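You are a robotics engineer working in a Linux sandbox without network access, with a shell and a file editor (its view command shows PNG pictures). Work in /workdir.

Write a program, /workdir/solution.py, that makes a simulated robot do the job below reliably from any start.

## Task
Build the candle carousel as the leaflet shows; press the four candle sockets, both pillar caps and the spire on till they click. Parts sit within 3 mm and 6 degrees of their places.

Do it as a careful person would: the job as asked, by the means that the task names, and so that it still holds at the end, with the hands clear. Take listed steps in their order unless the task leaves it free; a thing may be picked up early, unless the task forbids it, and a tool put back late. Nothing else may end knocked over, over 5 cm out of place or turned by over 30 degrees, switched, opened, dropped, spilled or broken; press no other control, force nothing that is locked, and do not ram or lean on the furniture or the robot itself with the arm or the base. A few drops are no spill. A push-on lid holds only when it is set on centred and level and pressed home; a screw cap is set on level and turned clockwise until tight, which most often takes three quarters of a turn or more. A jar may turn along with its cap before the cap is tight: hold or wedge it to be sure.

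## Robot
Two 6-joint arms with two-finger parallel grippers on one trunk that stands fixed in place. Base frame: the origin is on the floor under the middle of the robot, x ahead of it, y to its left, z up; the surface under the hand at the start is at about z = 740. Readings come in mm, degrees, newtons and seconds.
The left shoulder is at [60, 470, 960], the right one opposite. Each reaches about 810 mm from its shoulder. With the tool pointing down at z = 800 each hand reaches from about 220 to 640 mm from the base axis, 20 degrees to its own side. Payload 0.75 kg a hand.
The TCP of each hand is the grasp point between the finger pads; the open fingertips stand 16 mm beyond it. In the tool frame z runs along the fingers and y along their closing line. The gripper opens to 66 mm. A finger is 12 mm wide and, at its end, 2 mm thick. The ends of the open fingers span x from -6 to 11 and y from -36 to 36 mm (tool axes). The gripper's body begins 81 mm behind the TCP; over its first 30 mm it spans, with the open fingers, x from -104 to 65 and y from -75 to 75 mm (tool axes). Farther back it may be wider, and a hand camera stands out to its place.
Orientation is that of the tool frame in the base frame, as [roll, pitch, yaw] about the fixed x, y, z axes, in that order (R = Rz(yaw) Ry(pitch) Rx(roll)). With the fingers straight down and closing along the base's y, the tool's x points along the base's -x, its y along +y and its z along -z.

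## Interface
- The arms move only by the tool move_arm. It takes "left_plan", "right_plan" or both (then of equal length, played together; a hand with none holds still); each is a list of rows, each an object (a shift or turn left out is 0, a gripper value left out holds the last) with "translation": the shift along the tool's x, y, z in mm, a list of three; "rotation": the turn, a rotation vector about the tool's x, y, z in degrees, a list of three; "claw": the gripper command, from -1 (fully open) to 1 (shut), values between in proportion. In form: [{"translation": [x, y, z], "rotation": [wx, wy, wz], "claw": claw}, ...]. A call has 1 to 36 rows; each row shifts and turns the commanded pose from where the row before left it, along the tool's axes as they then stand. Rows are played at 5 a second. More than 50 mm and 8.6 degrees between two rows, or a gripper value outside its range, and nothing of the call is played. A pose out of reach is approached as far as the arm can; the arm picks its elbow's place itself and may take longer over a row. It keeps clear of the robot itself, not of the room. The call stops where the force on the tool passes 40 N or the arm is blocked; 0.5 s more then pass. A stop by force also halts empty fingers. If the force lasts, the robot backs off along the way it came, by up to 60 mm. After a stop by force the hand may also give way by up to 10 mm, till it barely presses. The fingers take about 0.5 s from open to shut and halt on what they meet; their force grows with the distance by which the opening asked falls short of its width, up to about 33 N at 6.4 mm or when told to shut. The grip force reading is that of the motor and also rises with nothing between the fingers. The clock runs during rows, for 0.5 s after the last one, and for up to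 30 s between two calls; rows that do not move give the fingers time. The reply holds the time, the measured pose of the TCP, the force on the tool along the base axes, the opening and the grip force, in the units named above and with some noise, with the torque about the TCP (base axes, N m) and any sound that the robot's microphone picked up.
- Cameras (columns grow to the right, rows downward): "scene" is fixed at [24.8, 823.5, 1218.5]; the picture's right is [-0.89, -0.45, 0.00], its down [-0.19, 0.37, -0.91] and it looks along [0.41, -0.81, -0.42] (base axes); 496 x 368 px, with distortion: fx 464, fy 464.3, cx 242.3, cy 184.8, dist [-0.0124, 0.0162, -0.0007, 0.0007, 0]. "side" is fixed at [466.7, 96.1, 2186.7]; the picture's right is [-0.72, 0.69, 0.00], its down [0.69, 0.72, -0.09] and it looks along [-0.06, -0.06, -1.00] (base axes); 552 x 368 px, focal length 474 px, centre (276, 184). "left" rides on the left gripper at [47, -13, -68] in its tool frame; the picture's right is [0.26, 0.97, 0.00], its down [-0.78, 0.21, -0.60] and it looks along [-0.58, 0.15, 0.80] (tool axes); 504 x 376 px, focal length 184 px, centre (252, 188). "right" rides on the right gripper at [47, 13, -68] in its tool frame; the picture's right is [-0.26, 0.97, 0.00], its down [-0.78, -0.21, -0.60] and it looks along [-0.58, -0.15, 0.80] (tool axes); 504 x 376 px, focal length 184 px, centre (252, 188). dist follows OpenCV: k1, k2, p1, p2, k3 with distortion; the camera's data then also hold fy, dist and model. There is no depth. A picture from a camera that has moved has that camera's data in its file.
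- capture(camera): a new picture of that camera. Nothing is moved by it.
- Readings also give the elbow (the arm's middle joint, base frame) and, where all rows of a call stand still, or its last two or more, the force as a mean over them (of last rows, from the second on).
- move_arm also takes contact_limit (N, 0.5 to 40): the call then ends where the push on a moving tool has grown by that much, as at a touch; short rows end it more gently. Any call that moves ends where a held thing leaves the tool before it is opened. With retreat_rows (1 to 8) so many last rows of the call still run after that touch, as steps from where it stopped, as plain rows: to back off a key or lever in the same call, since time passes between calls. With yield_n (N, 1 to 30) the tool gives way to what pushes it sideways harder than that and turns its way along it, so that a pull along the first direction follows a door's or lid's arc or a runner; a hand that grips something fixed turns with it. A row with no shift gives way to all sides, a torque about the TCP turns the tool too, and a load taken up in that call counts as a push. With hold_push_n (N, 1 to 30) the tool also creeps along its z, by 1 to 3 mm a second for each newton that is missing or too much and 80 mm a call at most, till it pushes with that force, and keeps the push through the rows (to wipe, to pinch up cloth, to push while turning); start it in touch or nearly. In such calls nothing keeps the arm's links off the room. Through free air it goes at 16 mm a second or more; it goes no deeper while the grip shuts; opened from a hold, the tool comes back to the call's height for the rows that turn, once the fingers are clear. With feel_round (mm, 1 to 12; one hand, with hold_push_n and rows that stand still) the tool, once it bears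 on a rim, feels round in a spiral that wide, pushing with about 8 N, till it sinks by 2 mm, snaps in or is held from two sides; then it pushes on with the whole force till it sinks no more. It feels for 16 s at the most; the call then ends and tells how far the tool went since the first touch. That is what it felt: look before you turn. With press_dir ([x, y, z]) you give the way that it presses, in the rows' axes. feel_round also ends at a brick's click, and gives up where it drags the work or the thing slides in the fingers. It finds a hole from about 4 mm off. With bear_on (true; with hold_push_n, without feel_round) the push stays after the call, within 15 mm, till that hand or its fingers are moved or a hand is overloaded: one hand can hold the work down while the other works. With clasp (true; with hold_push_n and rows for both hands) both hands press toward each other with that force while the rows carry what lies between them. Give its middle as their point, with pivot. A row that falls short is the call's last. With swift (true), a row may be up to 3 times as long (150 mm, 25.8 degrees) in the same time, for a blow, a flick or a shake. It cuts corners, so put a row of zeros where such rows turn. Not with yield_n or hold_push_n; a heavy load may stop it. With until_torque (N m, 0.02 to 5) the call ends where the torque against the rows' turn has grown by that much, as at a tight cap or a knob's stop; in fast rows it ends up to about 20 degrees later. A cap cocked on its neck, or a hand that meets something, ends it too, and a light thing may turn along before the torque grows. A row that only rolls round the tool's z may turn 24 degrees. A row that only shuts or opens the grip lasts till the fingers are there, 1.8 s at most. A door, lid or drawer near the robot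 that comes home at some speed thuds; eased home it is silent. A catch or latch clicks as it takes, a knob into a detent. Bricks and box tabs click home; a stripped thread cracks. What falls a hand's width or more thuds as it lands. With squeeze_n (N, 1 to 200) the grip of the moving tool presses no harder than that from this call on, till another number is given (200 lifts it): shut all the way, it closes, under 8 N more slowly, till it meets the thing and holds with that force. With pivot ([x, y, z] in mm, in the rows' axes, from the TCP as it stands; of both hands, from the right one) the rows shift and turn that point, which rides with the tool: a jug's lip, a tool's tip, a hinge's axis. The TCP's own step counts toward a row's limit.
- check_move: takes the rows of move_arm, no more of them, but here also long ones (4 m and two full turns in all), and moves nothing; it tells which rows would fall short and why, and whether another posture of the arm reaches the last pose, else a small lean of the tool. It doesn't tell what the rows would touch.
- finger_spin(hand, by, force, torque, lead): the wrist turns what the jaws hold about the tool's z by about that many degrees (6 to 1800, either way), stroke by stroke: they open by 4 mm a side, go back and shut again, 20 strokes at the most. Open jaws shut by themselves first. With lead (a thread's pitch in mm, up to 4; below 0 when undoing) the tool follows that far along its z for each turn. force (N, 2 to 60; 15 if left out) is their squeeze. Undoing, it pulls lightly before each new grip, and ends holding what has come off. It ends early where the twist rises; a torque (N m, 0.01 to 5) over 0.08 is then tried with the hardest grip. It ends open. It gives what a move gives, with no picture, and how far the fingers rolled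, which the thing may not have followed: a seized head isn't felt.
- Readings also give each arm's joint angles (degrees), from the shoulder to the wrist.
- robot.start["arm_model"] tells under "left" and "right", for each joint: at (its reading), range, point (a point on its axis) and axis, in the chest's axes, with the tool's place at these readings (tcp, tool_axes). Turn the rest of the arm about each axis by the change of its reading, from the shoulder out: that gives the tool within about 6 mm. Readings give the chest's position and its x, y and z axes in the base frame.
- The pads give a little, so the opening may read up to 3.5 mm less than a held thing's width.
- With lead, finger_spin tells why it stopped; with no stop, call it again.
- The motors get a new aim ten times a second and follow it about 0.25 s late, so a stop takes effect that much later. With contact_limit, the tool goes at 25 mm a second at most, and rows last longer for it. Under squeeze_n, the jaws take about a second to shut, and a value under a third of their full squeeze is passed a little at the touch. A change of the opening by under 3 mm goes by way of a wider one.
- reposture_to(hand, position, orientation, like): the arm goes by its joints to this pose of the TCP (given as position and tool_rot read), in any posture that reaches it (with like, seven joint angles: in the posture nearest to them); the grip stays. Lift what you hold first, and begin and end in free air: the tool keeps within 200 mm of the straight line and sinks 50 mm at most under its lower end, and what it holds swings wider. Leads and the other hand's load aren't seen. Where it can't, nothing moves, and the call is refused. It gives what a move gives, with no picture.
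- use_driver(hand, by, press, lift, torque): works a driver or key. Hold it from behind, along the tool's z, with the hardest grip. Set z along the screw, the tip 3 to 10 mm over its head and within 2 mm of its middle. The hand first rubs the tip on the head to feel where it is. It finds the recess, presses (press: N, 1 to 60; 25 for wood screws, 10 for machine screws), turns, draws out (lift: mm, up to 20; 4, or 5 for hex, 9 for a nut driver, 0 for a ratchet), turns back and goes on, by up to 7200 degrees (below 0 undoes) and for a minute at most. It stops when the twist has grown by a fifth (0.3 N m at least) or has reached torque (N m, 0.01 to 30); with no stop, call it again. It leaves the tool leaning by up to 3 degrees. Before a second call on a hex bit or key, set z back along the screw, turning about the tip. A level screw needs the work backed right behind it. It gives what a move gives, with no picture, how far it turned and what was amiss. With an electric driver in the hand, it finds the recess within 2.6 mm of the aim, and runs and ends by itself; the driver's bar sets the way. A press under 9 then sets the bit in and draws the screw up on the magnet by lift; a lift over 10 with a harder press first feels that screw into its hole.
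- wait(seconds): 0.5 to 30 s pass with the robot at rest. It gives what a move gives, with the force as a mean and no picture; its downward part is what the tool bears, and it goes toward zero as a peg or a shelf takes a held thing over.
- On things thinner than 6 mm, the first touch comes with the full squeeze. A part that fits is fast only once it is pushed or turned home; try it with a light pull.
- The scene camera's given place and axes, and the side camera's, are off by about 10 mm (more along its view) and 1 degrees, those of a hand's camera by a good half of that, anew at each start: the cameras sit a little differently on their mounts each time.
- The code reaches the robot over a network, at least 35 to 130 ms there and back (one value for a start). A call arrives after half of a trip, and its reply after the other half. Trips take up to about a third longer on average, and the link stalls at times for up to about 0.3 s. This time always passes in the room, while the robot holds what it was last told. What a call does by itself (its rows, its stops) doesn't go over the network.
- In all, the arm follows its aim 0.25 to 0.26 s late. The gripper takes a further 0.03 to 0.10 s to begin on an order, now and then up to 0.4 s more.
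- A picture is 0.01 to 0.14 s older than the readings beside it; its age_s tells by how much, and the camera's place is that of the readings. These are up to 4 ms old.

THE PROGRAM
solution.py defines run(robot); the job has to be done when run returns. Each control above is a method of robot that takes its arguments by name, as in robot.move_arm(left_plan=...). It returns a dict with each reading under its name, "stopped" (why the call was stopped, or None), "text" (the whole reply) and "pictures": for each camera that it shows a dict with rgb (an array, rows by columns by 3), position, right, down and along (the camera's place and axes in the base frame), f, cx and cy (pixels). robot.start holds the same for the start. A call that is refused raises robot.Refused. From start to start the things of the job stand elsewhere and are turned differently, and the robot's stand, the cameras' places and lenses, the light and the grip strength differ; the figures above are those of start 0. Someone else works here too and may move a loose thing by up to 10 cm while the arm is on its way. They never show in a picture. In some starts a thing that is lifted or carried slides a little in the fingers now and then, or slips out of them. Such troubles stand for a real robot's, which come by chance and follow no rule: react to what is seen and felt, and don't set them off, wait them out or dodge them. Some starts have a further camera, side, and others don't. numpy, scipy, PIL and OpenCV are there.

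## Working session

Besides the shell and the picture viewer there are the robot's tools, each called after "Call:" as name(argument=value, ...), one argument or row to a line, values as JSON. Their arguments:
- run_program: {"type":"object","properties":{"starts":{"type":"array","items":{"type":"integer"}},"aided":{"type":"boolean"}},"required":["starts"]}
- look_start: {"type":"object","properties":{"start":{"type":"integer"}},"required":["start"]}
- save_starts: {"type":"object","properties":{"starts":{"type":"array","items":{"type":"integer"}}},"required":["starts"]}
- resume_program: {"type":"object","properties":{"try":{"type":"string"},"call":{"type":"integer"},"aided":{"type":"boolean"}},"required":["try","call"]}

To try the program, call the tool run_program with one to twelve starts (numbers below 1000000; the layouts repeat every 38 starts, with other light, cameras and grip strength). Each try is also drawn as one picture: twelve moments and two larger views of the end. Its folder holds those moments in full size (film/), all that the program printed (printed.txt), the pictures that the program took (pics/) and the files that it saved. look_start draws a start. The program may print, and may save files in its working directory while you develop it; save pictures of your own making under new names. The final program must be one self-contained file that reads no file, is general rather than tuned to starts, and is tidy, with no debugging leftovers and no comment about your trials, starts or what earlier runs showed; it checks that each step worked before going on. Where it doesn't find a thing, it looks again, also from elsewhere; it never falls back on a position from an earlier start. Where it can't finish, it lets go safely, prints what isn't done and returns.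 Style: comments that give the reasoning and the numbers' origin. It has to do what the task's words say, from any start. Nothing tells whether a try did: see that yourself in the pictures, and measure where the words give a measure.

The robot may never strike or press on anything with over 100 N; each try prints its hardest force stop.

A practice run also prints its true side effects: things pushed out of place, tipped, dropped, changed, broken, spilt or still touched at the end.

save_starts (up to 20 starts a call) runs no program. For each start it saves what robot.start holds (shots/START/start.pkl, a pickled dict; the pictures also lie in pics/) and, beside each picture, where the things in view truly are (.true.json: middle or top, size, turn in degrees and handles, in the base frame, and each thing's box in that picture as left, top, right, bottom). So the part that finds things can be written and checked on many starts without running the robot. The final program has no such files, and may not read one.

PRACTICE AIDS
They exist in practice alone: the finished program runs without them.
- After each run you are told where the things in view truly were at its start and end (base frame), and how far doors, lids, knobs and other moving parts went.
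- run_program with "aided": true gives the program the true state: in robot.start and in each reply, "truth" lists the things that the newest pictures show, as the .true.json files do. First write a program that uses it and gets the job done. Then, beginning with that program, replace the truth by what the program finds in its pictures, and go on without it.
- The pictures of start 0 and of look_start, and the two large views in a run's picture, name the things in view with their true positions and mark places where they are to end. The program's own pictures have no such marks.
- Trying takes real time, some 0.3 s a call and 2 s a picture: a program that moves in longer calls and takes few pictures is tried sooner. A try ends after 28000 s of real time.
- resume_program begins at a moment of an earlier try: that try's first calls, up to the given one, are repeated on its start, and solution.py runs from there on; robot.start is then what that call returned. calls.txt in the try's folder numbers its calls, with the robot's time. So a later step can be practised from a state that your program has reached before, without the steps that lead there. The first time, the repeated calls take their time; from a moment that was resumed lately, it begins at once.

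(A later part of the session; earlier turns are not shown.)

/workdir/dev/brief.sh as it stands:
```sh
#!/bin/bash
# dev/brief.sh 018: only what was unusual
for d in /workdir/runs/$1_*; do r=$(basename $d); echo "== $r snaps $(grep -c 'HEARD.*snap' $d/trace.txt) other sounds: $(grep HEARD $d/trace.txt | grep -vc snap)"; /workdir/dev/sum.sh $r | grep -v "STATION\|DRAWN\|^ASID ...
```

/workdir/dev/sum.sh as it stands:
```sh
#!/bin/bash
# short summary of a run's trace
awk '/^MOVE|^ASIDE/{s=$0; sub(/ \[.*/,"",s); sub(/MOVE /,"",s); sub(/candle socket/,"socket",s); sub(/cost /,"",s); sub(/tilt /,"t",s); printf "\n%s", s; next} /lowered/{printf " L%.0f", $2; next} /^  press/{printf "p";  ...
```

Call:
run_program(
  starts=[225,196,207,191,198,219,217,200,190,193,197,215],
)

```text
start 225: the program ran to its end; ended at 1780 s after 1037 calls; force stops 0; side effects: none; picture: runs/020_start225/film.png
truly, at the start (base frame, mm): carousel base middle [580.0, 145.0, 749.0], turned 96.0 degrees; red candle middle [412.0, 440.0, 780.0], turned -87.0 degrees; red candle middle [415.0, 384.0, 780.0], turned -87.0 degrees; red candle middle [418.0, 328.0, 780.0], turned -87.0 degrees; red candle middle [421.0, 272.0, 780.0], turned -87.0 degrees; spindle bush middle [580.0, -348.0, 750.0], turned 166.0 degrees; turntable middle [642.0, -222.0, 844.0], turned -91.0 degrees; wooden tree middle [390.0, -177.0, 766.0], turned 121.0 degrees; wooden tree middle [340.0, 68.0, 766.0], turned -171.0 degrees; wooden tree middle [372.0, -60.0, 766.0], turned -95.0 degrees; pillar middle [643.0, -77.0, 818.0], turned -91.0 degrees; pillar middle [643.0, -132.0, 818.0], turned -91.0 degrees; cross bar middle [489.0, -37.0, 745.0], turned 155.0 degrees; carousel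 fan middle [596.0, 378.0, 756.0], turned 1.0 degrees; candle socket middle [356.0, 437.0, 763.0], turned -87.0 degrees; candle socket middle [359.0, 381.0, 763.0], turned -87.0 degrees
truly, at the end (base frame, mm): carousel base middle [407.0, -2.0, 749.0], turned 95.0 degrees; red candle middle [346.0, 49.0, 798.0], turned -79.0 degrees; red candle middle [460.0, 59.0, 798.0], turned 110.0 degrees; red candle middle [356.0, -64.0, 798.0], turned -40.0 degrees; red candle middle [470.0, -53.0, 798.0], turned -8.0 degrees; spindle bush middle [408.0, -2.0, 758.0], turned -140.0 degrees; turntable middle [407.0, -2.0, 852.0], turned -47.0 degrees; wooden tree middle [385.0, -24.0, 800.0], turned 21.0 degrees; wooden tree middle [401.0, 28.0, 800.0], turned -128.0 degrees; wooden tree middle [437.0, -12.0, 800.0], turned -122.0 degrees; pillar middle [414.0, -74.0, 819.0], turned -28.0 degrees; pillar middle [401.0, 69.0, 819.0], turned -110.0 degrees; cross bar middle [408.0, -2.0, 880.0], turned -85.0 degrees; carousel fan middle [408.0, -3.0, 924.0], turned -48.0 degrees; candle socket middle [346.0, 49.0, 763.0], turned -126.0 degrees; candle socket middle [459.0, 60.0, 763.0], turned 179.0 degrees

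start 196: the program ran to its end; ended at 1747 s after 1016 calls; force stops 0; side effects: none; picture: runs/020_start196/film.png
truly, at the start (base frame, mm): carousel base middle [556.0, 120.0, 749.0], turned -73.0 degrees; red candle middle [388.0, 380.0, 780.0], turned -92.0 degrees; red candle middle [386.0, 324.0, 780.0], turned -92.0 degrees; red candle middle [384.0, 268.0, 780.0], turned -92.0 degrees; red candle middle [383.0, 212.0, 780.0], turned -92.0 degrees; spindle bush middle [583.0, -35.0, 750.0], turned 159.0 degrees; turntable middle [608.0, -245.0, 844.0], turned -90.0 degrees; wooden tree middle [375.0, 42.0, 766.0], turned 96.0 degrees; wooden tree middle [433.0, -75.0, 766.0], turned 25.0 degrees; wooden tree middle [717.0, -348.0, 766.0], turned 56.0 degrees; pillar middle [608.0, -100.0, 818.0], turned -90.0 degrees; pillar middle [608.0, -155.0, 818.0], turned -90.0 degrees; cross bar middle [334.0, -235.0, 745.0], turned 80.0 degrees; carousel fan middle [553.0, 434.0, 756.0], turned 163.0 degrees; candle socket middle [332.0, 382.0, 763.0], turned -92.0 degrees; candle socket middle [330.0, 326.0, 763.0], turned -92.0 degrees
truly, at the end (base frame, mm): carousel base middle [417.0, 1.0, 749.0], turned -74.0 degrees; red candle middle [347.0, 40.0, 797.0], turned -60.0 degrees; red candle middle [457.0, 71.0, 798.0], turned -50.0 degrees; red candle middle [379.0, -71.0, 798.0], turned -9.0 degrees; red candle middle [489.0, -39.0, 798.0], turned 119.0 degrees; spindle bush middle [417.0, 1.0, 758.0], turned -136.0 degrees; turntable middle [417.0, 1.0, 852.0], turned -56.0 degrees; wooden tree middle [414.0, 32.0, 800.0], turned 122.0 degrees; wooden tree middle [445.0, -12.0, 800.0], turned 0.0 degrees; wooden tree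 middle [391.0, -16.0, 800.0], turned 45.0 degrees; pillar middle [437.0, -68.0, 819.0], turned -61.0 degrees; pillar middle [397.0, 70.0, 819.0], turned -107.0 degrees; cross bar middle [417.0, 1.0, 880.0], turned -74.0 degrees; carousel fan middle [417.0, 1.0, 924.0], turned 147.0 degrees; candle socket middle [346.0, 40.0, 763.0], turned -133.0 degrees; candle socket middle [456.0, 72.0, 763.0], turned -50.0 degrees

start 207: the program ran to its end; ended at 1749 s after 1024 calls; force stops 0; side effects: none; picture: runs/020_start207/film.png
truly, at the start (base frame, mm): carousel base middle [480.0, 113.0, 749.0], turned -90.0 degrees; red candle middle [343.0, 433.0, 780.0], turned -82.0 degrees; red candle middle [351.0, 378.0, 780.0], turned -82.0 degrees; red candle middle [359.0, 322.0, 780.0], turned -82.0 degrees; red candle middle [367.0, 267.0, 780.0], turned -82.0 degrees; spindle bush middle [325.0, -109.0, 750.0], turned -105.0 degrees; turntable middle [536.0, -229.0, 844.0], turned -91.0 degrees; wooden tree middle [344.0, 16.0, 766.0], turned -161.0 degrees; wooden tree middle [402.0, -27.0, 766.0], turned -2.0 degrees; wooden tree middle [646.0, 64.0, 766.0], turned 175.0 degrees; pillar middle [539.0, -84.0, 818.0], turned -91.0 degrees; pillar middle [538.0, -139.0, 818.0], turned -91.0 degrees; cross bar middle [389.0, -274.0, 745.0], turned 150.0 degrees; carousel fan middle [632.0, 424.0, 756.0], turned -170.0 degrees; candle socket middle [287.0, 425.0, 763.0], turned -82.0 degrees; candle socket middle [295.0, 370.0, 763.0], turned -82.0 degrees
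truly, at the end (base frame, mm): carousel base middle [388.0, 9.0, 749.0], turned -94.0 degrees; red candle middle [335.0, 70.0, 798.0], turned -101.0 degrees; red candle middle [450.0, 61.0, 798.0], turned -60.0 degrees; red candle middle [327.0, -45.0, 798.0], turned -50.0 degrees; red candle middle [441.0, -52.0, 798.0], turned 7.0 degrees; spindle bush middle [388.0, 9.0, 758.0], turned -124.0 degrees; turntable middle [388.0, 9.0, 852.0], turned -141.0 degrees; wooden tree middle [419.0, 14.0, 800.0], turned 147.0 degrees; wooden tree middle [377.0, -20.0, 800.0], turned -92.0 degrees; wooden tree middle [369.0, 33.0, 800.0], turned 125.0 degrees; pillar middle [382.0, -63.0, 819.0], turned -67.0 degrees; pillar middle [393.0, 81.0, 819.0], turned -67.0 degrees; cross bar middle [388.0, 9.0, 880.0], turned -94.0 degrees; carousel fan middle [389.0, 9.0, 924.0], turned 138.0 degrees; candle socket middle [335.0, 70.0, 763.0], turned -133.0 degrees; candle socket middle [449.0, 62.0, 763.0], turned -99.0 degrees

start 191: the program ran to its end; ended at 1745 s after 996 calls; force stops 0; side effects: none; picture: runs/020_start191/film.png
truly, at the start (base frame, mm): carousel base middle [470.0, -70.0, 749.0], turned -87.0 degrees; red candle middle [350.0, 311.0, 780.0], turned -86.0 degrees; red candle middle [353.0, 256.0, 780.0], turned -86.0 degrees; red candle middle [357.0, 200.0, 780.0], turned -86.0 degrees; red candle middle [360.0, 144.0, 780.0], turned -86.0 degrees; spindle bush middle [306.0, -420.0, 750.0], turned -65.0 degrees; turntable middle [510.0, -391.0, 844.0], turned -90.0 degrees; wooden tree middle [409.0, -467.0, 766.0], turned -90.0 degrees; wooden tree middle [603.0, -33.0, 766.0], turned 87.0 degrees; wooden tree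 middle [291.0, -105.0, 766.0], turned -158.0 degrees; pillar middle [510.0, -245.0, 818.0], turned -90.0 degrees; pillar middle [510.0, -300.0, 818.0], turned -90.0 degrees; cross bar middle [364.0, -270.0, 745.0], turned -129.0 degrees; carousel fan middle [536.0, 222.0, 756.0], turned -174.0 degrees; candle socket middle [294.0, 308.0, 763.0], turned -86.0 degrees; candle socket middle [298.0, 252.0, 763.0], turned -86.0 degrees
truly, at the end (base frame, mm): carousel base middle [393.0, -5.0, 749.0], turned -87.0 degrees; red candle middle [333.0, 48.0, 798.0], turned 62.0 degrees; red candle middle [447.0, 55.0, 798.0], turned -42.0 degrees; red candle middle [340.0, -66.0, 798.0], turned -20.0 degrees; red candle middle [454.0, -58.0, 798.0], turned -21.0 degrees; spindle bush middle [393.0, -5.0, 758.0], turned -148.0 degrees; turntable middle [393.0, -4.0, 852.0], turned -153.0 degrees; wooden tree middle [376.0, -30.0, 800.0], turned -101.0 degrees; wooden tree middle [379.0, 24.0, 800.0], turned 26.0 degrees; wooden tree middle [424.0, -6.0, 800.0], turned 109.0 degrees; pillar middle [389.0, 67.0, 819.0], turned -37.0 degrees; pillar middle [398.0, -77.0, 819.0], turned -53.0 degrees; cross bar middle [393.0, -5.0, 880.0], turned -86.0 degrees; carousel fan middle [393.0, -4.0, 924.0], turned 167.0 degrees; candle socket middle [333.0, 48.0, 763.0], turned -106.0 degrees; candle socket middle [446.0, 55.0, 763.0], turned -39.0 degrees

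start 198: the program ran to its end; ended at 1723 s after 1000 calls; force stops 0; side effects: none; picture: runs/020_start198/film.png
truly, at the start (base frame, mm): carousel base middle [534.0, 95.0, 749.0], turned -90.0 degrees; red candle middle [421.0, 429.0, 780.0], turned -101.0 degrees; red candle middle [410.0, 374.0, 780.0], turned -101.0 degrees; red candle middle [399.0, 319.0, 780.0], turned -101.0 degrees; red candle middle [389.0, 264.0, 780.0], turned -101.0 degrees; spindle bush middle [386.0, 34.0, 750.0], turned -162.0 degrees; turntable middle [562.0, -214.0, 844.0], turned -119.0 degrees; wooden tree middle [508.0, -348.0, 766.0], turned -115.0 degrees; wooden tree middle [625.0, -344.0, 766.0], turned 150.0 degrees; wooden tree middle [441.0, -75.0, 766.0], turned 142.0 degrees; pillar middle [633.0, -88.0, 818.0], turned -119.0 degrees; pillar middle [606.0, -135.0, 818.0], turned -119.0 degrees; cross bar middle [357.0, -139.0, 745.0], turned 117.0 degrees; carousel fan middle [613.0, 412.0, 756.0], turned 163.0 degrees; candle socket middle [366.0, 440.0, 763.0], turned -101.0 degrees; candle socket middle [355.0, 385.0, 763.0], turned -101.0 degrees
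truly, at the end (base frame, mm): carousel base middle [467.0, -7.0, 749.0], turned -94.0 degrees; red candle middle [415.0, 52.0, 798.0], turned -110.0 degrees; red candle middle [528.0, 46.0, 797.0], turned -101.0 degrees; red candle middle [407.0, -60.0, 798.0], turned -59.0 degrees; red candle middle [521.0, -67.0, 798.0], turned -24.0 degrees; turntable middle [468.0, -7.0, 852.0], turned 19.0 degrees; wooden tree middle [437.0, -2.0, 800.0], turned 165.0 degrees; wooden tree middle [488.0, 16.0, 800.0], turned -61.0 degrees; wooden tree middle [478.0, -37.0, 800.0], turned 141.0 degrees; pillar middle [463.0, -79.0, 819.0], turned -79.0 degrees; pillar middle [472.0, 65.0, 819.0], turned -171.0 degrees; cross bar middle [467.0, -7.0, 880.0], turned 87.0 degrees; carousel fan middle [468.0, -7.0, 924.0], turned 81.0 degrees; candle socket middle [528.0, 46.0, 763.0], turned 150.0 degrees; candle socket middle [414.0, 53.0, 764.0], turned -127.0 degrees; candle socket middle [407.0, -60.0, 763.0], turned -48.0 degrees

start 219: the program ran to its end; ended at 1746 s after 1022 calls; force stops 0; side effects: none; picture: runs/020_start219/film.png
truly, at the start (base frame, mm): carousel base middle [519.0, -67.0, 749.0], turned -93.0 degrees; red candle middle [400.0, 261.0, 780.0], turned -81.0 degrees; red candle middle [409.0, 206.0, 780.0], turned -81.0 degrees; red candle middle [418.0, 151.0, 780.0], turned -81.0 degrees; red candle middle [426.0, 95.0, 780.0], turned -81.0 degrees; spindle bush middle [346.0, -169.0, 750.0], turned -166.0 degrees; turntable middle [624.0, -369.0, 844.0], turned -87.0 degrees; wooden tree middle [400.0, -415.0, 766.0], turned 147.0 degrees; wooden tree middle [492.0, -279.0, 766.0], turned 108.0 degrees; wooden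 tree middle [481.0, -408.0, 766.0], turned 143.0 degrees; pillar middle [616.0, -225.0, 818.0], turned -87.0 degrees; pillar middle [619.0, -280.0, 818.0], turned -87.0 degrees; cross bar middle [343.0, -279.0, 745.0], turned 113.0 degrees; carousel fan middle [643.0, 232.0, 756.0], turned 178.0 degrees; candle socket middle [345.0, 253.0, 763.0], turned -81.0 degrees; candle socket middle [354.0, 197.0, 763.0], turned -81.0 degrees
truly, at the end (base frame, mm): carousel base middle [415.0, -55.0, 749.0], turned -94.0 degrees; red candle middle [362.0, 5.0, 798.0], turned -61.0 degrees; red candle middle [475.0, -3.0, 798.0], turned 141.0 degrees; red candle middle [467.0, -115.0, 798.0], turned -19.0 degrees; red candle middle [356.0, -111.0, 798.0], turned -47.0 degrees; spindle bush middle [415.0, -55.0, 758.0], turned -165.0 degrees; turntable middle [415.0, -55.0, 852.0], turned 63.0 degrees; wooden tree middle [389.0, -72.0, 800.0], turned 56.0 degrees; wooden tree middle [413.0, -24.0, 800.0], turned -117.0 degrees; wooden tree middle [443.0, -69.0, 800.0], turned 178.0 degrees; pillar middle [410.0, -127.0, 819.0], turned -56.0 degrees; pillar middle [419.0, 17.0, 819.0], turned -40.0 degrees; cross bar middle [414.0, -55.0, 880.0], turned 86.0 degrees; carousel fan middle [415.0, -56.0, 924.0], turned 139.0 degrees; candle socket middle [362.0, 5.0, 763.0], turned -60.0 degrees; candle socket middle [475.0, -2.0, 763.0], turned -26.0 degrees

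start 217: the program ran to its end; ended at 1755 s after 1028 calls; force stops 0; side effects: none; picture: runs/020_start217/film.png
truly, at the start (base frame, mm): carousel base middle [573.0, 80.0, 749.0], turned 177.0 degrees; red candle middle [429.0, 405.0, 780.0], turned -98.0 degrees; red candle middle [421.0, 349.0, 780.0], turned -98.0 degrees; red candle middle [413.0, 294.0, 780.0], turned -98.0 degrees; red candle middle [405.0, 239.0, 780.0], turned -98.0 degrees; spindle bush middle [529.0, -387.0, 750.0], turned 118.0 degrees; turntable middle [608.0, -245.0, 844.0], turned -90.0 degrees; wooden tree middle [434.0, -52.0, 766.0], turned 14.0 degrees; wooden tree middle [689.0, -182.0, 766.0], turned 102.0 degrees; wooden tree middle [489.0, -63.0, 766.0], turned -10.0 degrees; pillar middle [608.0, -100.0, 818.0], turned -90.0 degrees; pillar middle [608.0, -155.0, 818.0], turned -90.0 degrees; cross bar middle [404.0, -179.0, 745.0], turned 10.0 degrees; carousel fan middle [651.0, 408.0, 756.0], turned 97.0 degrees; candle socket middle [373.0, 413.0, 763.0], turned -98.0 degrees; candle socket middle [366.0, 357.0, 763.0], turned -98.0 degrees
truly, at the end (base frame, mm): carousel base middle [429.0, -3.0, 749.0], turned 177.0 degrees; red candle middle [374.0, 56.0, 798.0], turned -170.0 degrees; red candle middle [489.0, 50.0, 798.0], turned -149.0 degrees; red candle middle [369.0, -58.0, 798.0], turned 0.0 degrees; red candle middle [483.0, -62.0, 797.0], turned -58.0 degrees; spindle bush middle [429.0, -3.0, 758.0], turned -175.0 degrees; turntable middle [429.0, -3.0, 852.0], turned 62.0 degrees; wooden tree middle [456.0, -17.0, 800.0], turned 38.0 degrees; wooden tree middle [402.0, -19.0, 800.0], turned 52.0 degrees; wooden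 tree middle [428.0, 28.0, 800.0], turned 91.0 degrees; pillar middle [357.0, 1.0, 819.0], turned -56.0 degrees; pillar middle [500.0, -7.0, 819.0], turned -36.0 degrees; cross bar middle [429.0, -3.0, 880.0], turned -3.0 degrees; carousel fan middle [429.0, -3.0, 924.0], turned 20.0 degrees; candle socket middle [374.0, 57.0, 763.0], turned -141.0 degrees; candle socket middle [488.0, 51.0, 763.0], turned -172.0 degrees

start 200: the program ran to its end; ended at 1886 s after 1047 calls; force stops 0; side effects: none; picture: runs/020_start200/film.png
truly, at the start (base frame, mm): carousel base middle [552.0, 92.0, 749.0], turned -93.0 degrees; red candle middle [400.0, 444.0, 780.0], turned -91.0 degrees; red candle middle [400.0, 388.0, 780.0], turned -91.0 degrees; red candle middle [399.0, 332.0, 780.0], turned -91.0 degrees; red candle middle [398.0, 276.0, 780.0], turned -91.0 degrees; spindle bush middle [431.0, -245.0, 750.0], turned -167.0 degrees; turntable middle [575.0, -236.0, 844.0], turned -105.0 degrees; wooden tree middle [440.0, -100.0, 766.0], turned 53.0 degrees; wooden tree middle [453.0, -181.0, 766.0], turned -8.0 degrees; wooden tree middle [367.0, 83.0, 766.0], turned 49.0 degrees; pillar middle [613.0, -96.0, 818.0], turned -105.0 degrees; pillar middle [599.0, -149.0, 818.0], turned -105.0 degrees; cross bar middle [337.0, -194.0, 745.0], turned 82.0 degrees; carousel fan middle [573.0, 411.0, 756.0], turned 177.0 degrees; candle socket middle [344.0, 445.0, 763.0], turned -91.0 degrees; candle socket middle [344.0, 389.0, 763.0], turned -91.0 degrees
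truly, at the end (base frame, mm): carousel base middle [408.0, 30.0, 749.0], turned -93.0 degrees; red candle middle [354.0, 90.0, 797.0], turned -79.0 degrees; red candle middle [469.0, 83.0, 798.0], turned -80.0 degrees; red candle middle [348.0, -25.0, 798.0], turned -86.0 degrees; red candle middle [462.0, -30.0, 797.0], turned -23.0 degrees; spindle bush middle [408.0, 30.0, 758.0], turned -133.0 degrees; turntable middle [408.0, 30.0, 852.0], turned -70.0 degrees; wooden tree middle [432.0, 10.0, 800.0], turned 62.0 degrees; wooden tree middle [379.0, 20.0, 800.0], turned -88.0 degrees; wooden tree middle [414.0, 61.0, 800.0], turned 77.0 degrees; pillar middle [404.0, -42.0, 819.0], turned -77.0 degrees; pillar middle [412.0, 102.0, 819.0], turned -147.0 degrees; cross bar middle [408.0, 30.0, 880.0], turned 87.0 degrees; carousel fan middle [408.0, 30.0, 924.0], turned 162.0 degrees; candle socket middle [354.0, 90.0, 763.0], turned -139.0 degrees; candle socket middle [468.0, 84.0, 763.0], turned -62.0 degrees

start 190: the program ran to its end; ended at 1528 s after 892 calls; force stops 0; side effects: none; picture: runs/020_start190/film.png
truly, at the start (base frame, mm): carousel base middle [442.0, 23.0, 749.0], turned 178.0 degrees; red candle middle [376.0, 362.0, 780.0], turned -100.0 degrees; red candle middle [366.0, 307.0, 780.0], turned -100.0 degrees; red candle middle [356.0, 252.0, 780.0], turned -100.0 degrees; red candle middle [345.0, 197.0, 780.0], turned -100.0 degrees; spindle bush middle [289.0, -295.0, 750.0], turned -174.0 degrees; turntable middle [547.0, -289.0, 844.0], turned -98.0 degrees; wooden tree middle [272.0, 47.0, 766.0], turned -56.0 degrees; wooden tree middle [460.0, -275.0, 766.0], turned -178.0 degrees; wooden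 tree middle [265.0, -203.0, 766.0], turned -96.0 degrees; pillar middle [567.0, -145.0, 818.0], turned -98.0 degrees; pillar middle [559.0, -199.0, 818.0], turned -98.0 degrees; cross bar middle [378.0, -256.0, 745.0], turned -62.0 degrees; carousel fan middle [538.0, 360.0, 756.0], turned -136.0 degrees; candle socket middle [321.0, 373.0, 763.0], turned -100.0 degrees; candle socket middle [311.0, 317.0, 763.0], turned -100.0 degrees
truly, at the end (base frame, mm): carousel base middle [410.0, 21.0, 749.0], turned 177.0 degrees; red candle middle [356.0, 80.0, 798.0], turned -131.0 degrees; red candle middle [470.0, 75.0, 797.0], turned -120.0 degrees; red candle middle [350.0, -33.0, 797.0], turned 20.0 degrees; red candle middle [464.0, -38.0, 797.0], turned -80.0 degrees; spindle bush middle [410.0, 21.0, 758.0], turned 123.0 degrees; turntable middle [410.0, 21.0, 852.0], turned -30.0 degrees; wooden tree middle [394.0, 48.0, 800.0], turned 12.0 degrees; wooden tree middle [441.0, 21.0, 800.0], turned -157.0 degrees; wooden tree middle [394.0, -6.0, 800.0], turned -166.0 degrees; pillar middle [338.0, 25.0, 819.0], turned -57.0 degrees; pillar middle [481.0, 18.0, 819.0], turned -52.0 degrees; cross bar middle [409.0, 21.0, 880.0], turned 177.0 degrees; carousel fan middle [410.0, 20.0, 924.0], turned -145.0 degrees; candle socket middle [355.0, 81.0, 763.0], turned -128.0 degrees; candle socket middle [469.0, 75.0, 763.0], turned -41.0 degrees

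start 193: the program ran to its end; ended at 1614 s after 942 calls; force stops 0; side effects: none; picture: runs/020_start193/film.png
truly, at the start (base frame, mm): carousel base middle [493.0, 9.0, 749.0], turned -104.0 degrees; red candle middle [349.0, 354.0, 780.0], turned -94.0 degrees; red candle middle [346.0, 299.0, 780.0], turned -94.0 degrees; red candle middle [342.0, 243.0, 780.0], turned -94.0 degrees; red candle middle [338.0, 187.0, 780.0], turned -94.0 degrees; spindle bush middle [279.0, -163.0, 750.0], turned 119.0 degrees; turntable middle [592.0, -330.0, 844.0], turned -87.0 degrees; wooden tree middle [320.0, 14.0, 766.0], turned 126.0 degrees; wooden tree middle [318.0, -39.0, 766.0], turned -48.0 degrees; wooden tree middle [481.0, -405.0, 766.0], turned 170.0 degrees; pillar middle [584.0, -185.0, 818.0], turned -87.0 degrees; pillar middle [587.0, -240.0, 818.0], turned -87.0 degrees; cross bar middle [324.0, -181.0, 745.0], turned -92.0 degrees; carousel fan middle [498.0, 334.0, 756.0], turned -116.0 degrees; candle socket middle [293.0, 358.0, 763.0], turned -94.0 degrees; candle socket middle [290.0, 302.0, 763.0], turned -94.0 degrees
truly, at the end (base frame, mm): carousel base middle [462.0, 2.0, 749.0], turned -103.0 degrees; red candle middle [421.0, 70.0, 798.0], turned -91.0 degrees; red candle middle [394.0, -41.0, 798.0], turned -30.0 degrees; red candle middle [531.0, 45.0, 798.0], turned -42.0 degrees; red candle middle [505.0, -67.0, 798.0], turned -82.0 degrees; spindle bush middle [462.0, 1.0, 758.0], turned 27.0 degrees; turntable middle [463.0, 1.0, 852.0], turned -154.0 degrees; wooden tree middle [494.0, -1.0, 800.0], turned 54.0 degrees; wooden tree middle [449.0, 29.0, 800.0], turned 113.0 degrees; wooden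 tree middle [446.0, -24.0, 800.0], turned 161.0 degrees; pillar middle [445.0, -69.0, 819.0], turned -70.0 degrees; pillar middle [479.0, 72.0, 819.0], turned -160.0 degrees; cross bar middle [462.0, 1.0, 880.0], turned -103.0 degrees; carousel fan middle [463.0, 1.0, 924.0], turned -85.0 degrees; candle socket middle [420.0, 70.0, 763.0], turned -125.0 degrees; candle socket middle [394.0, -41.0, 763.0], turned 126.0 degrees

start 197: the program ran to its end; ended at 1871 s after 1059 calls; force stops 0; side effects: none; picture: runs/020_start197/film.png
truly, at the start (base frame, mm): carousel base middle [603.0, 75.0, 749.0], turned -88.0 degrees; red candle middle [484.0, 463.0, 780.0], turned -100.0 degrees; red candle middle [475.0, 408.0, 780.0], turned -100.0 degrees; red candle middle [465.0, 352.0, 780.0], turned -100.0 degrees; red candle middle [456.0, 297.0, 780.0], turned -100.0 degrees; spindle bush middle [521.0, -211.0, 750.0], turned 109.0 degrees; turntable middle [602.0, -237.0, 844.0], turned -91.0 degrees; wooden tree middle [541.0, -353.0, 766.0], turned 111.0 degrees; wooden tree middle [718.0, -253.0, 766.0], turned 102.0 degrees; wooden tree middle [457.0, 52.0, 766.0], turned 132.0 degrees; pillar middle [606.0, -92.0, 818.0], turned -91.0 degrees; pillar middle [604.0, -147.0, 818.0], turned -91.0 degrees; cross bar middle [465.0, -193.0, 745.0], turned -100.0 degrees; carousel fan middle [642.0, 340.0, 756.0], turned 11.0 degrees; candle socket middle [429.0, 472.0, 763.0], turned -100.0 degrees; candle socket middle [420.0, 417.0, 763.0], turned -100.0 degrees
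truly, at the end (base frame, mm): carousel base middle [458.0, 33.0, 749.0], turned -85.0 degrees; red candle middle [520.0, -18.0, 798.0], turned -51.0 degrees; red candle middle [396.0, 84.0, 798.0], turned -100.0 degrees; red candle middle [510.0, 95.0, 798.0], turned -119.0 degrees; red candle middle [407.0, -30.0, 798.0], turned -60.0 degrees; spindle bush middle [458.0, 33.0, 758.0], turned 145.0 degrees; turntable middle [459.0, 34.0, 852.0], turned -69.0 degrees; wooden tree middle [483.0, 14.0, 800.0], turned 121.0 degrees; wooden tree middle [430.0, 22.0, 800.0], turned 114.0 degrees; wooden tree middle [463.0, 64.0, 800.0], turned 153.0 degrees; pillar middle [465.0, -38.0, 819.0], turned -77.0 degrees; pillar middle [451.0, 105.0, 819.0], turned -141.0 degrees; cross bar middle [458.0, 33.0, 880.0], turned -85.0 degrees; carousel fan middle [459.0, 33.0, 924.0], turned -31.0 degrees; candle socket middle [520.0, -18.0, 763.0], turned -70.0 degrees; candle socket middle [396.0, 85.0, 763.0], turned -140.0 degrees

start 215: the program ran to its end; ended at 1772 s after 1053 calls; force stops 0; side effects: none; picture: runs/020_start215/film.png
truly, at the start (base frame, mm): carousel base middle [612.0, 89.0, 749.0], turned 9.0 degrees; red candle middle [466.0, 425.0, 780.0], turned -99.0 degrees; red candle middle [457.0, 370.0, 780.0], turned -99.0 degrees; red candle middle [448.0, 315.0, 780.0], turned -99.0 degrees; red candle middle [440.0, 260.0, 780.0], turned -99.0 degrees; spindle bush middle [583.0, -305.0, 750.0], turned -145.0 degrees; turntable middle [691.0, -244.0, 844.0], turned -85.0 degrees; wooden tree middle [454.0, -56.0, 766.0], turned -113.0 degrees; wooden tree middle [493.0, -313.0, 766.0], turned -4.0 degrees; wooden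 tree middle [485.0, -152.0, 766.0], turned 42.0 degrees; pillar middle [678.0, -99.0, 818.0], turned -85.0 degrees; pillar middle [683.0, -154.0, 818.0], turned -85.0 degrees; cross bar middle [497.0, -217.0, 745.0], turned -7.0 degrees; carousel fan middle [614.0, 402.0, 756.0], turned 161.0 degrees; candle socket middle [410.0, 434.0, 763.0], turned -99.0 degrees; candle socket middle [402.0, 379.0, 763.0], turned -99.0 degrees
truly, at the end (base frame, mm): carousel base middle [459.0, 1.0, 749.0], turned 12.0 degrees; red candle middle [391.0, 44.0, 798.0], turned -160.0 degrees; red candle middle [504.0, 68.0, 798.0], turned -139.0 degrees; red candle middle [416.0, -67.0, 797.0], turned -70.0 degrees; red candle middle [529.0, -41.0, 798.0], turned -81.0 degrees; spindle bush middle [460.0, 1.0, 758.0], turned -104.0 degrees; turntable middle [460.0, 1.0, 852.0], turned 58.0 degrees; wooden tree middle [461.0, 32.0, 800.0], turned -14.0 degrees; wooden tree middle [432.0, -14.0, 800.0], turned -84.0 degrees; wooden tree middle [486.0, -16.0, 800.0], turned 84.0 degrees; pillar middle [389.0, -14.0, 819.0], turned -22.0 degrees; pillar middle [530.0, 16.0, 819.0], turned -48.0 degrees; cross bar middle [460.0, 1.0, 880.0], turned 12.0 degrees; carousel fan middle [460.0, 0.0, 924.0], turned 149.0 degrees; candle socket middle [391.0, 44.0, 763.0], turned -99.0 degrees; candle socket middle [503.0, 69.0, 764.0], turned -81.0 degrees
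```

```bash
cd /workdir && ls && ls src dev && dev/brief.sh 020
```

```text
__pycache__
dev
pics
runs
shots
solution.py
src
start0
tmp
dev:
brief.sh
dry.py
dryall.sh
e1.py
e2.py
e3.py
e4.py
ed.py
fall.py
lab.py
mk.sh
show.py
sum.sh
synth.py
tail.py
trace.py
x0.py

src:
p0_head.py
p1_geometry.py
p2_arm.py
p3_shapes.py
p4_vision.py
p4b_finding.py
p5_calibration.py
p6_planning.py
p7_bench.py
p8_handling.py
p9_job.py
== 020_start190 snaps 7 other sounds: 0
== 020_start191 snaps 7 other sounds: 0
  !#115 TROUBLE the candle has shifted in the fingers.....
  !#125 TROUBLE the candle is not seen in the fingers....
  !#133 TROUBLE the candle is not seen in the fingers L5
  !#134 TROUBLE the candle is not where it was
  !#136 FOUND candle [410.0 344.5 745.8] 90.00 1.22
== 020_start193 snaps 7 other sounds: 0
cross bar right 3.84 t22.. s L25.. L32. L18. #134 [0.1 -0.3 -0.1] 0.80
== 020_start196 snaps 7 other sounds: 0
socket left 3.89 t30.. L-1. s L5p snappp #41 [0.1 -0.5 0.5] 1.29
  !#157 TROUBLE the fan is not where it was
  !#159 FOUND fan [554.3 356.5 739.1] 0.00 1.05
fan left 1.88 t22. s L-1. s L1. L41. #169 [0.3 -0.4 -0.2] 0.42
== 020_start197 snaps 7 other sounds: 0
  !#28 TROUBLE the pillar cap is not where it was
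  !#32 FOUND pillar cap [431.0 16.4 739.0] 0.00 1.36
== 020_start198 snaps 7 other sounds: 0
== 020_start200 snaps 7 other sounds: 0
  !#80 TROUBLE the pillar is not where it was
  !#82 FOUND pillar [630.2 -160.3 765.4] 90.00 0.79
  !#82 FOUND pillar [602.2 -148.0 757.6] 0.00 0.79
  !#84 TROUBLE the pillar is not where it was
== 020_start207 snaps 7 other sounds: 0
  !#137 TROUBLE the cross bar is not where it was
  !#139 FOUND cross bar [390.1 -324.0 739.7] 0.00 1.49
== 020_start215 snaps 7 other sounds: 0
candle right 3.50 t30.. s L1. L15. #128 [0.1 0.5 -0.3] 0.88
== 020_start217 snaps 7 other sounds: 0
socket left 2.94 t12. L-1. s L5 snappp #47 [1.6 -1.1 0.8] 1.84
== 020_start219 snaps 7 other sounds: 0
  !#27 TROUBLE the pillar cap is not where it was
  !#31 FOUND pillar cap [319.3 -22.9 738.6] 0.00 1.32
pillar right 2.17 t12.. s L-1.. L-6. L12. #104 [0.6 0.1 1.6] 0.48
== 020_start225 snaps 7 other sounds: 0
spire right 2.47 t22. L-1.... snap L7p #168 [-0.1 0.8 0.5] 1.76
```

```bash
cd /workdir && dev/sum.sh 020_start191 | cut -c1-220; echo; dev/sum.sh 020_start200 | cut -c1-220; ls runs/020_start191
```

```text
  !#24 STATION [463.7 -67.6 740.0] [380.0 -4.0 740.0] -86.96 L8
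  !#27 DRAWN [386.5 -2.7 739.3] -85.42
socket right 3.25 t30. L4p snappp #31 [0.3 1.0 -0.6] 0.31
socket left 3.13 t12. s L5pp snappp #35 [-0.6 0.9 -0 1.49
socket left 2.87 t12. s L6p snappp #39 [1.3 -0.8 -0.2] 0.87
socket left 2.81 t0. snap L7p #43 [0.8 -0.8 -1.8] 0.31
bush right 4.06 t22. L11. #49 [0.1 -0.0 -0.1] 0.28
turntable right 1.22 t22. L11. #55 [0.3 0.1 -0.1] 0.36
tree left 3.86 t40. L6. #61 [0.2 0.6 0.4] 0.33
tree right 4.18 t40. L5. #67 [-0.4 -0.4 0.4] 0.67
  !#67 TURN -113.80 1.40 right 11
tree right 4.80 t40. L5. #75 [-0.2 -1.0 0.4] 2.07
pillar right 4.01 t22.. L13. #83 [0.7 0.3 0.1] 0.33
pillar right 1.17 t12.. L12. #91 [0.1 -0.8 0.9] 0.42
candle right 6.93 t50.. L15. #99 [0.5 -0.3 -0.4] 1.08
candle left 3.22 t22. L15. #105 [-0.1 -0.3 -0.8] 0.33
candle left 2.99 t0. L16. #111 [-0.3 -0.9 -0.6] 1.22
candle left 2.49 t0.
  !#115 TROUBLE the candle has shifted in the fingers.....
  !#125 TROUBLE the candle is not seen in the fingers....
  !#133 TROUBLE the candle is not seen in the fingers L5
candle left 2.13 t12
  !#134 TROUBLE the candle is not where it was
  !#136 FOUND candle [410.0 344.5 745.8] 90.00 1.22
candle left 5.54 t50. L15. #142 [0.7 0.6 -0.4] 0.97
cross bar right 4.42 t12.. L35... L18. #156 [0.6 -0.2 0.1] 2.12
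pillar cap right 2.93 t22.. snap L8p #162 [-0.5 -0.1 -0.9] 0.61
pillar cap left 2.76 t30.. snap L8p #168 [-0.1 -1.5 -0.4] 1.51
fan left 1.60 t22. L41. #174 [0.2 -0.1 -0.2] 0.57
spire right 1.55 t22.. snap L8p #180 [0.1 1.0 0.3] 0.85


  !#23 STATION [550.7 87.0 740.0] [404.0 28.0 740.0] -93.38
ASIDE tree left 1.44 L-1
ASIDE pillar cap right 1.64 L3 L6
  !#30 DRAWN [405.8 29.4 740.4] -92.77
socket left 3.48 t22. s snap L8p #34 [1.0 -1.9 -0.3] 1.05
socket left 3.05 t12.. L7p snappp #40 [-0.1 -0.6 -1.5] 0.84
socket left 3.12 t12. s snap L8p #44 [1.3 -1.4 0.1] 0.51
socket left 2.58 t0. snap L8p #48 [0.6 -1.0 -1.2] 0.74
bush right 2.49 t12. s L10. #54 [-0.0 -0.2 0.3] 0.87
turntable right 1.26 t22. L11. #60 [0.4 0.8 -0.2] 0.44
tree left 3.90 t40. L5. #66 [0.5 0.9 0.6] 0.81
tree right 3.90 t40. L6. #72 [-0.2 0.2 0 0.77
tree right 4.40 t40. L5. #78 [-0.1 -0.0 0.4] 0.67
pillar right 5.48 t50
  !#80 TROUBLE the pillar is not where it was
  !#82 FOUND pillar [630.2 -160.3 765.4] 90.00 0.79
  !#82 FOUND pillar [602.2 -148.0 757.6] 0.00 0.79
pillar right 5.37 t50
  !#84 TROUBLE the pillar is not where it was
pillar right 4.67 t46.... s L7.. s L13. #102 [0.5 -0.0 0.2] 0.44
pillar right 2.02 t30.. L11. #110 [0.4 0.1 0.1] 0.63
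candle left 1.89 t12.. L15
candle right 3.00 t30. L15. #122 [-0.0 -0.5 -0.5] 0.31
candle left 2.54 t12. s L16. #128 [0.2 1.6 -2.6] 1.94
candle left 2.96 t0. L15. #134 [-0.4 -0.8 -1.1] 1.83
candle left 2.22 t12. L15. #140 [0.3 0.2 -3.2] 0.07
cross bar right 4.15 t22.. L37... L18. #154 [-0.1 0.0 -0.1] 1.15
pillar cap right 4.73 t30.. snap L8p #160 [-0.4 -1.0 0.4] 1.51
pillar cap right 1.80 t12. snap L8p #164 [-0.5 0.4 0.2] 1.21
fan left 1.52 t22. s L16. L41. #172 [0.1 -0.2 -0.1] 0.44
spire right 3.04 t30. snap L8p #176 [0.2 2.3 0.2] 1.85
calls.txt
film
film.png
log.pkl
moves.pkl
pics
printed.txt
solution.py
state_116.txt
state_150.txt
state_189.txt
state_226.txt
state_261.txt
state_299.txt
state_333.txt
state_363.txt
state_397.txt
state_414.txt
state_445.txt
state_486.txt
state_523.txt
state_564.txt
state_600.txt
state_635.txt
state_715.txt
state_727.txt
state_763.txt
state_834.txt
state_85.txt
state_873.txt
state_910.txt
state_953.txt
trace.txt
```

```bash
cd /workdir && cat dev/sum.sh dev/brief.sh dev/mk.sh dev/trace.py dev/tail.py; wc -l src/*
```

```text
#!/bin/bash
# short summary of a run's trace
awk '/^MOVE|^ASIDE/{s=$0; sub(/ \[.*/,"",s); sub(/MOVE /,"",s); sub(/candle socket/,"socket",s); sub(/cost /,"",s); sub(/tilt /,"t",s); printf "\n%s", s; next} /lowered/{printf " L%.0f", $2; next} /^  press/{printf "p"; next} /^  stir /{printf " s"; next} /gauge/{printf "."; next} /HEARD/{printf " %s", $2; next} /^  #/{n=$1; next} /^TROUBLE|^FOUND|^TURN|^STATION|^DRAWN|^STOPPED|^REFUSED|GiveUp|Error/{printf "\n  !%s %s", n, substr($0,1,130); next} /^PLACED/{s=$0; sub(/^[^[]*/,"",s); sub(/truth \[[^]]*\]/,"",s); sub(/ True /,"",s); gsub(/\.0[],]/,"",s); printf " %s %s", n, s}' /workdir/runs/$1/trace.txt; echo
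#!/bin/bash
# dev/brief.sh 018: only what was unusual
for d in /workdir/runs/$1_*; do r=$(basename $d); echo "== $r snaps $(grep -c 'HEARD.*snap' $d/trace.txt) other sounds: $(grep HEARD $d/trace.txt | grep -vc snap)"; /workdir/dev/sum.sh $r | grep -v "STATION\|DRAWN\|^ASIDE.*[0-9]$\|TURN" | grep "!\|False\|ppppp\|L.*L.*L\|L-\?[0-2][^0-9]\|tilt [4-9]\|tilt [0-9][0-9]" | cut -c1-140 | head -${2:-8}; done
#!/bin/bash
# dev/mk.sh [RUN CALL]: dev build; with RUN CALL the checkpoint is embedded for resume_program
cd /workdir; cat src/p0_head.py dev/trace.py $(LC_ALL=C ls src/p*.py | grep -v p0_) dev/tail.py > solution.py
if [ -n "$1" ]; then echo "_AT = $2; _STATE = '$(cat runs/$1/state_$2.txt)'" >> solution.py; fi
python -m py_compile solution.py
import pickle, time, traceback
_T = open("trace.txt", "w"); _L = open("log.pkl", "wb"); _N = [0]; _TRUTH = [[]]; _LAST = [None]
def _fmt(a):
    if isinstance(a, np.ndarray): return "[" + " ".join("%.1f" % x for x in a.ravel()) + "]"
    if isinstance(a, (float, np.floating)): return "%.2f" % a
    return str(a)
def TRACE(*a):
    _T.write(" ".join(_fmt(x) for x in a) + "\n"); _T.flush()
def SNAP(b, arm, reply):
    p = reply["pictures"][arm.side]; _TRUTH[0] = reply.get("truth") or []
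    TRACE("  #%d" % _N[0], arm.side); _N[0] += 1
    pickle.dump(dict(h=arm.side, cam={k: p[k] for k in ("f", "cx", "cy")}, reading={a.side: a.reading for a in b.arms},
        w={a.side: a.opening for a in b.arms}, errors={a.side: a.errors for a in b.arms}, truth=reply.get("truth"),
        grip={a.side: a.held and (b.things.index(a.held), a.grip) for a in b.arms},
        support=[b.things.index(t.support) if t.support in b.things else None for t in b.things], t=_LAST[0]["clock"],
        things=[(t.shape.name, t.pose) for t in b.things]), _L); _L.flush()

def TRUTH(part):
    c = [t for t in _TRUTH[0] if part.shape.name in t["name"]]
    if not c: return ""
    t = min(c, key=lambda t: np.abs(part.middle - t["centre"]).sum())
    return "truth %s z %s tilt %s" % (t["centre"][:2], t["foot_top_z"], t["tilt"])
cv2.setNumThreads(1)


import io, base64, zlib
_M = open("moves.pkl", "wb"); _CALLS = [0]
_play = Arm.play
def _logged(self, aims, openings=()):
    import sys
    before = self.aim, self.reading, self.bias.copy()
    try: _play(self, aims, openings)
    finally:
        f = sys._getframe(1)
        pickle.dump(dict(side=self.side, by=f.f_code.co_name, by2=f.f_back.f_code.co_name, before=before, aims=np.array(aims), reading=self.reading, way=self.way, call=_CALLS[0],
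            errors=self.errors, t=_LAST[0]["clock"], w=self.opening, force=_LAST[0][self.side + "_force"], gf=_LAST[0][self.side + "_grip_force"], free=f.f_locals.get("free"), held=self.held and self.held.shape.name), _M); _M.flush()
Arm.play = _logged
class _Counting:
    def __init__(self, robot): self._r = robot
    def __getattr__(self, name):
        a = getattr(self._r, name)
        if name in ("move_arm", "capture", "reposture_to", "wait", "check_move"):
            def call(**k):
                _CALLS[0] += 1
                try: r = a(**k)
                except self._r.Refused as e:
                    TRACE("REFUSED", _CALLS[0], name, str(e)[:300]); raise
                if name in ("move_arm", "reposture_to", "wait"):
                    _LAST[0] = {x: y for x, y in r.items() if x != "pictures"}
                    if r.get("heard"): TRACE("  HEARD", r["heard"], _CALLS[0])
                    if r.get("stopped"): TRACE("STOPPED", _CALLS[0], r["stopped"])
                    odd = [l for l in r.get("text", "").splitlines() if l.strip() and not re.match(r"(clock|left_|right_|chest|heard)", l)]
                    key = re.sub(r"[-\d.]+", "#", " | ".join(odd))
                    _SEEN[key] += 1
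                    if _SEEN[key] < 4: TRACE("TEXT", _CALLS[0], name, " | ".join(odd)[:400])
                return r
            return call
        return a
_SEEN = collections.Counter()
class _P(pickle.Pickler):
    def persistent_id(self, o):
        if isinstance(o, Shape): return [k for k, v in globals().items() if v is o][0]
        if isinstance(o, _Counting): return "_ROBOT"
        if isinstance(o, type) and o.__name__ in ("Builder", "Arm", "Thing", "Seat"): return o.__name__
        if isinstance(o, (Calibration, View)): return "_NONE"
class _U(pickle.Unpickler):
    def persistent_load(self, k): return globals()[k]
_NONE = None
def _checkpointed(method):
    def call(self, *a):
        f = io.BytesIO(); _P(f).dump(self)
        open("state_%d.txt" % _CALLS[0], "wb").write(base64.b64encode(zlib.compress(f.getvalue())))
        TRACE("STATE", _CALLS[0], "t", _LAST[0]["clock"], "real", time.time() - _T0, "cpu", time.process_time())
        return method(self, *a)
    return call
Builder.advance = _checkpointed(Builder.advance); Builder.prepare = _checkpointed(Builder.prepare)
_T0 = time.time(); _run = run; _init = Builder.__init__
def _resumed(self, robot):
    b = _U(io.BytesIO(zlib.decompress(base64.b64decode(_STATE)))).load(); _CALLS[0] = _AT
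    _init(self, robot); vars(self).update(vars(b))
    for arm in self.arms: arm.read(robot.start)
def run(robot):
    global _ROBOT
    _ROBOT = robot = _Counting(robot); _LAST[0] = robot.start
    if "_STATE" in globals(): Builder.__init__ = _resumed
    try:
        _run(robot)
        TRACE("END", _CALLS[0], "t", _LAST[0]["clock"], "real", time.time() - _T0, "cpu", time.process_time())
    except Exception:
        TRACE("".join(l for l in traceback.format_exc().splitlines(True) if not l.startswith("    ")))
        print(traceback.format_exc()[-100:])
    14 src/p0_head.py
   169 src/p1_geometry.py
   220 src/p2_arm.py
   202 src/p3_shapes.py
   270 src/p4_vision.py
   107 src/p4b_finding.py
    77 src/p5_calibration.py
   141 src/p6_planning.py
   206 src/p7_bench.py
   439 src/p8_handling.py
   467 src/p9_job.py
  2312 total
```

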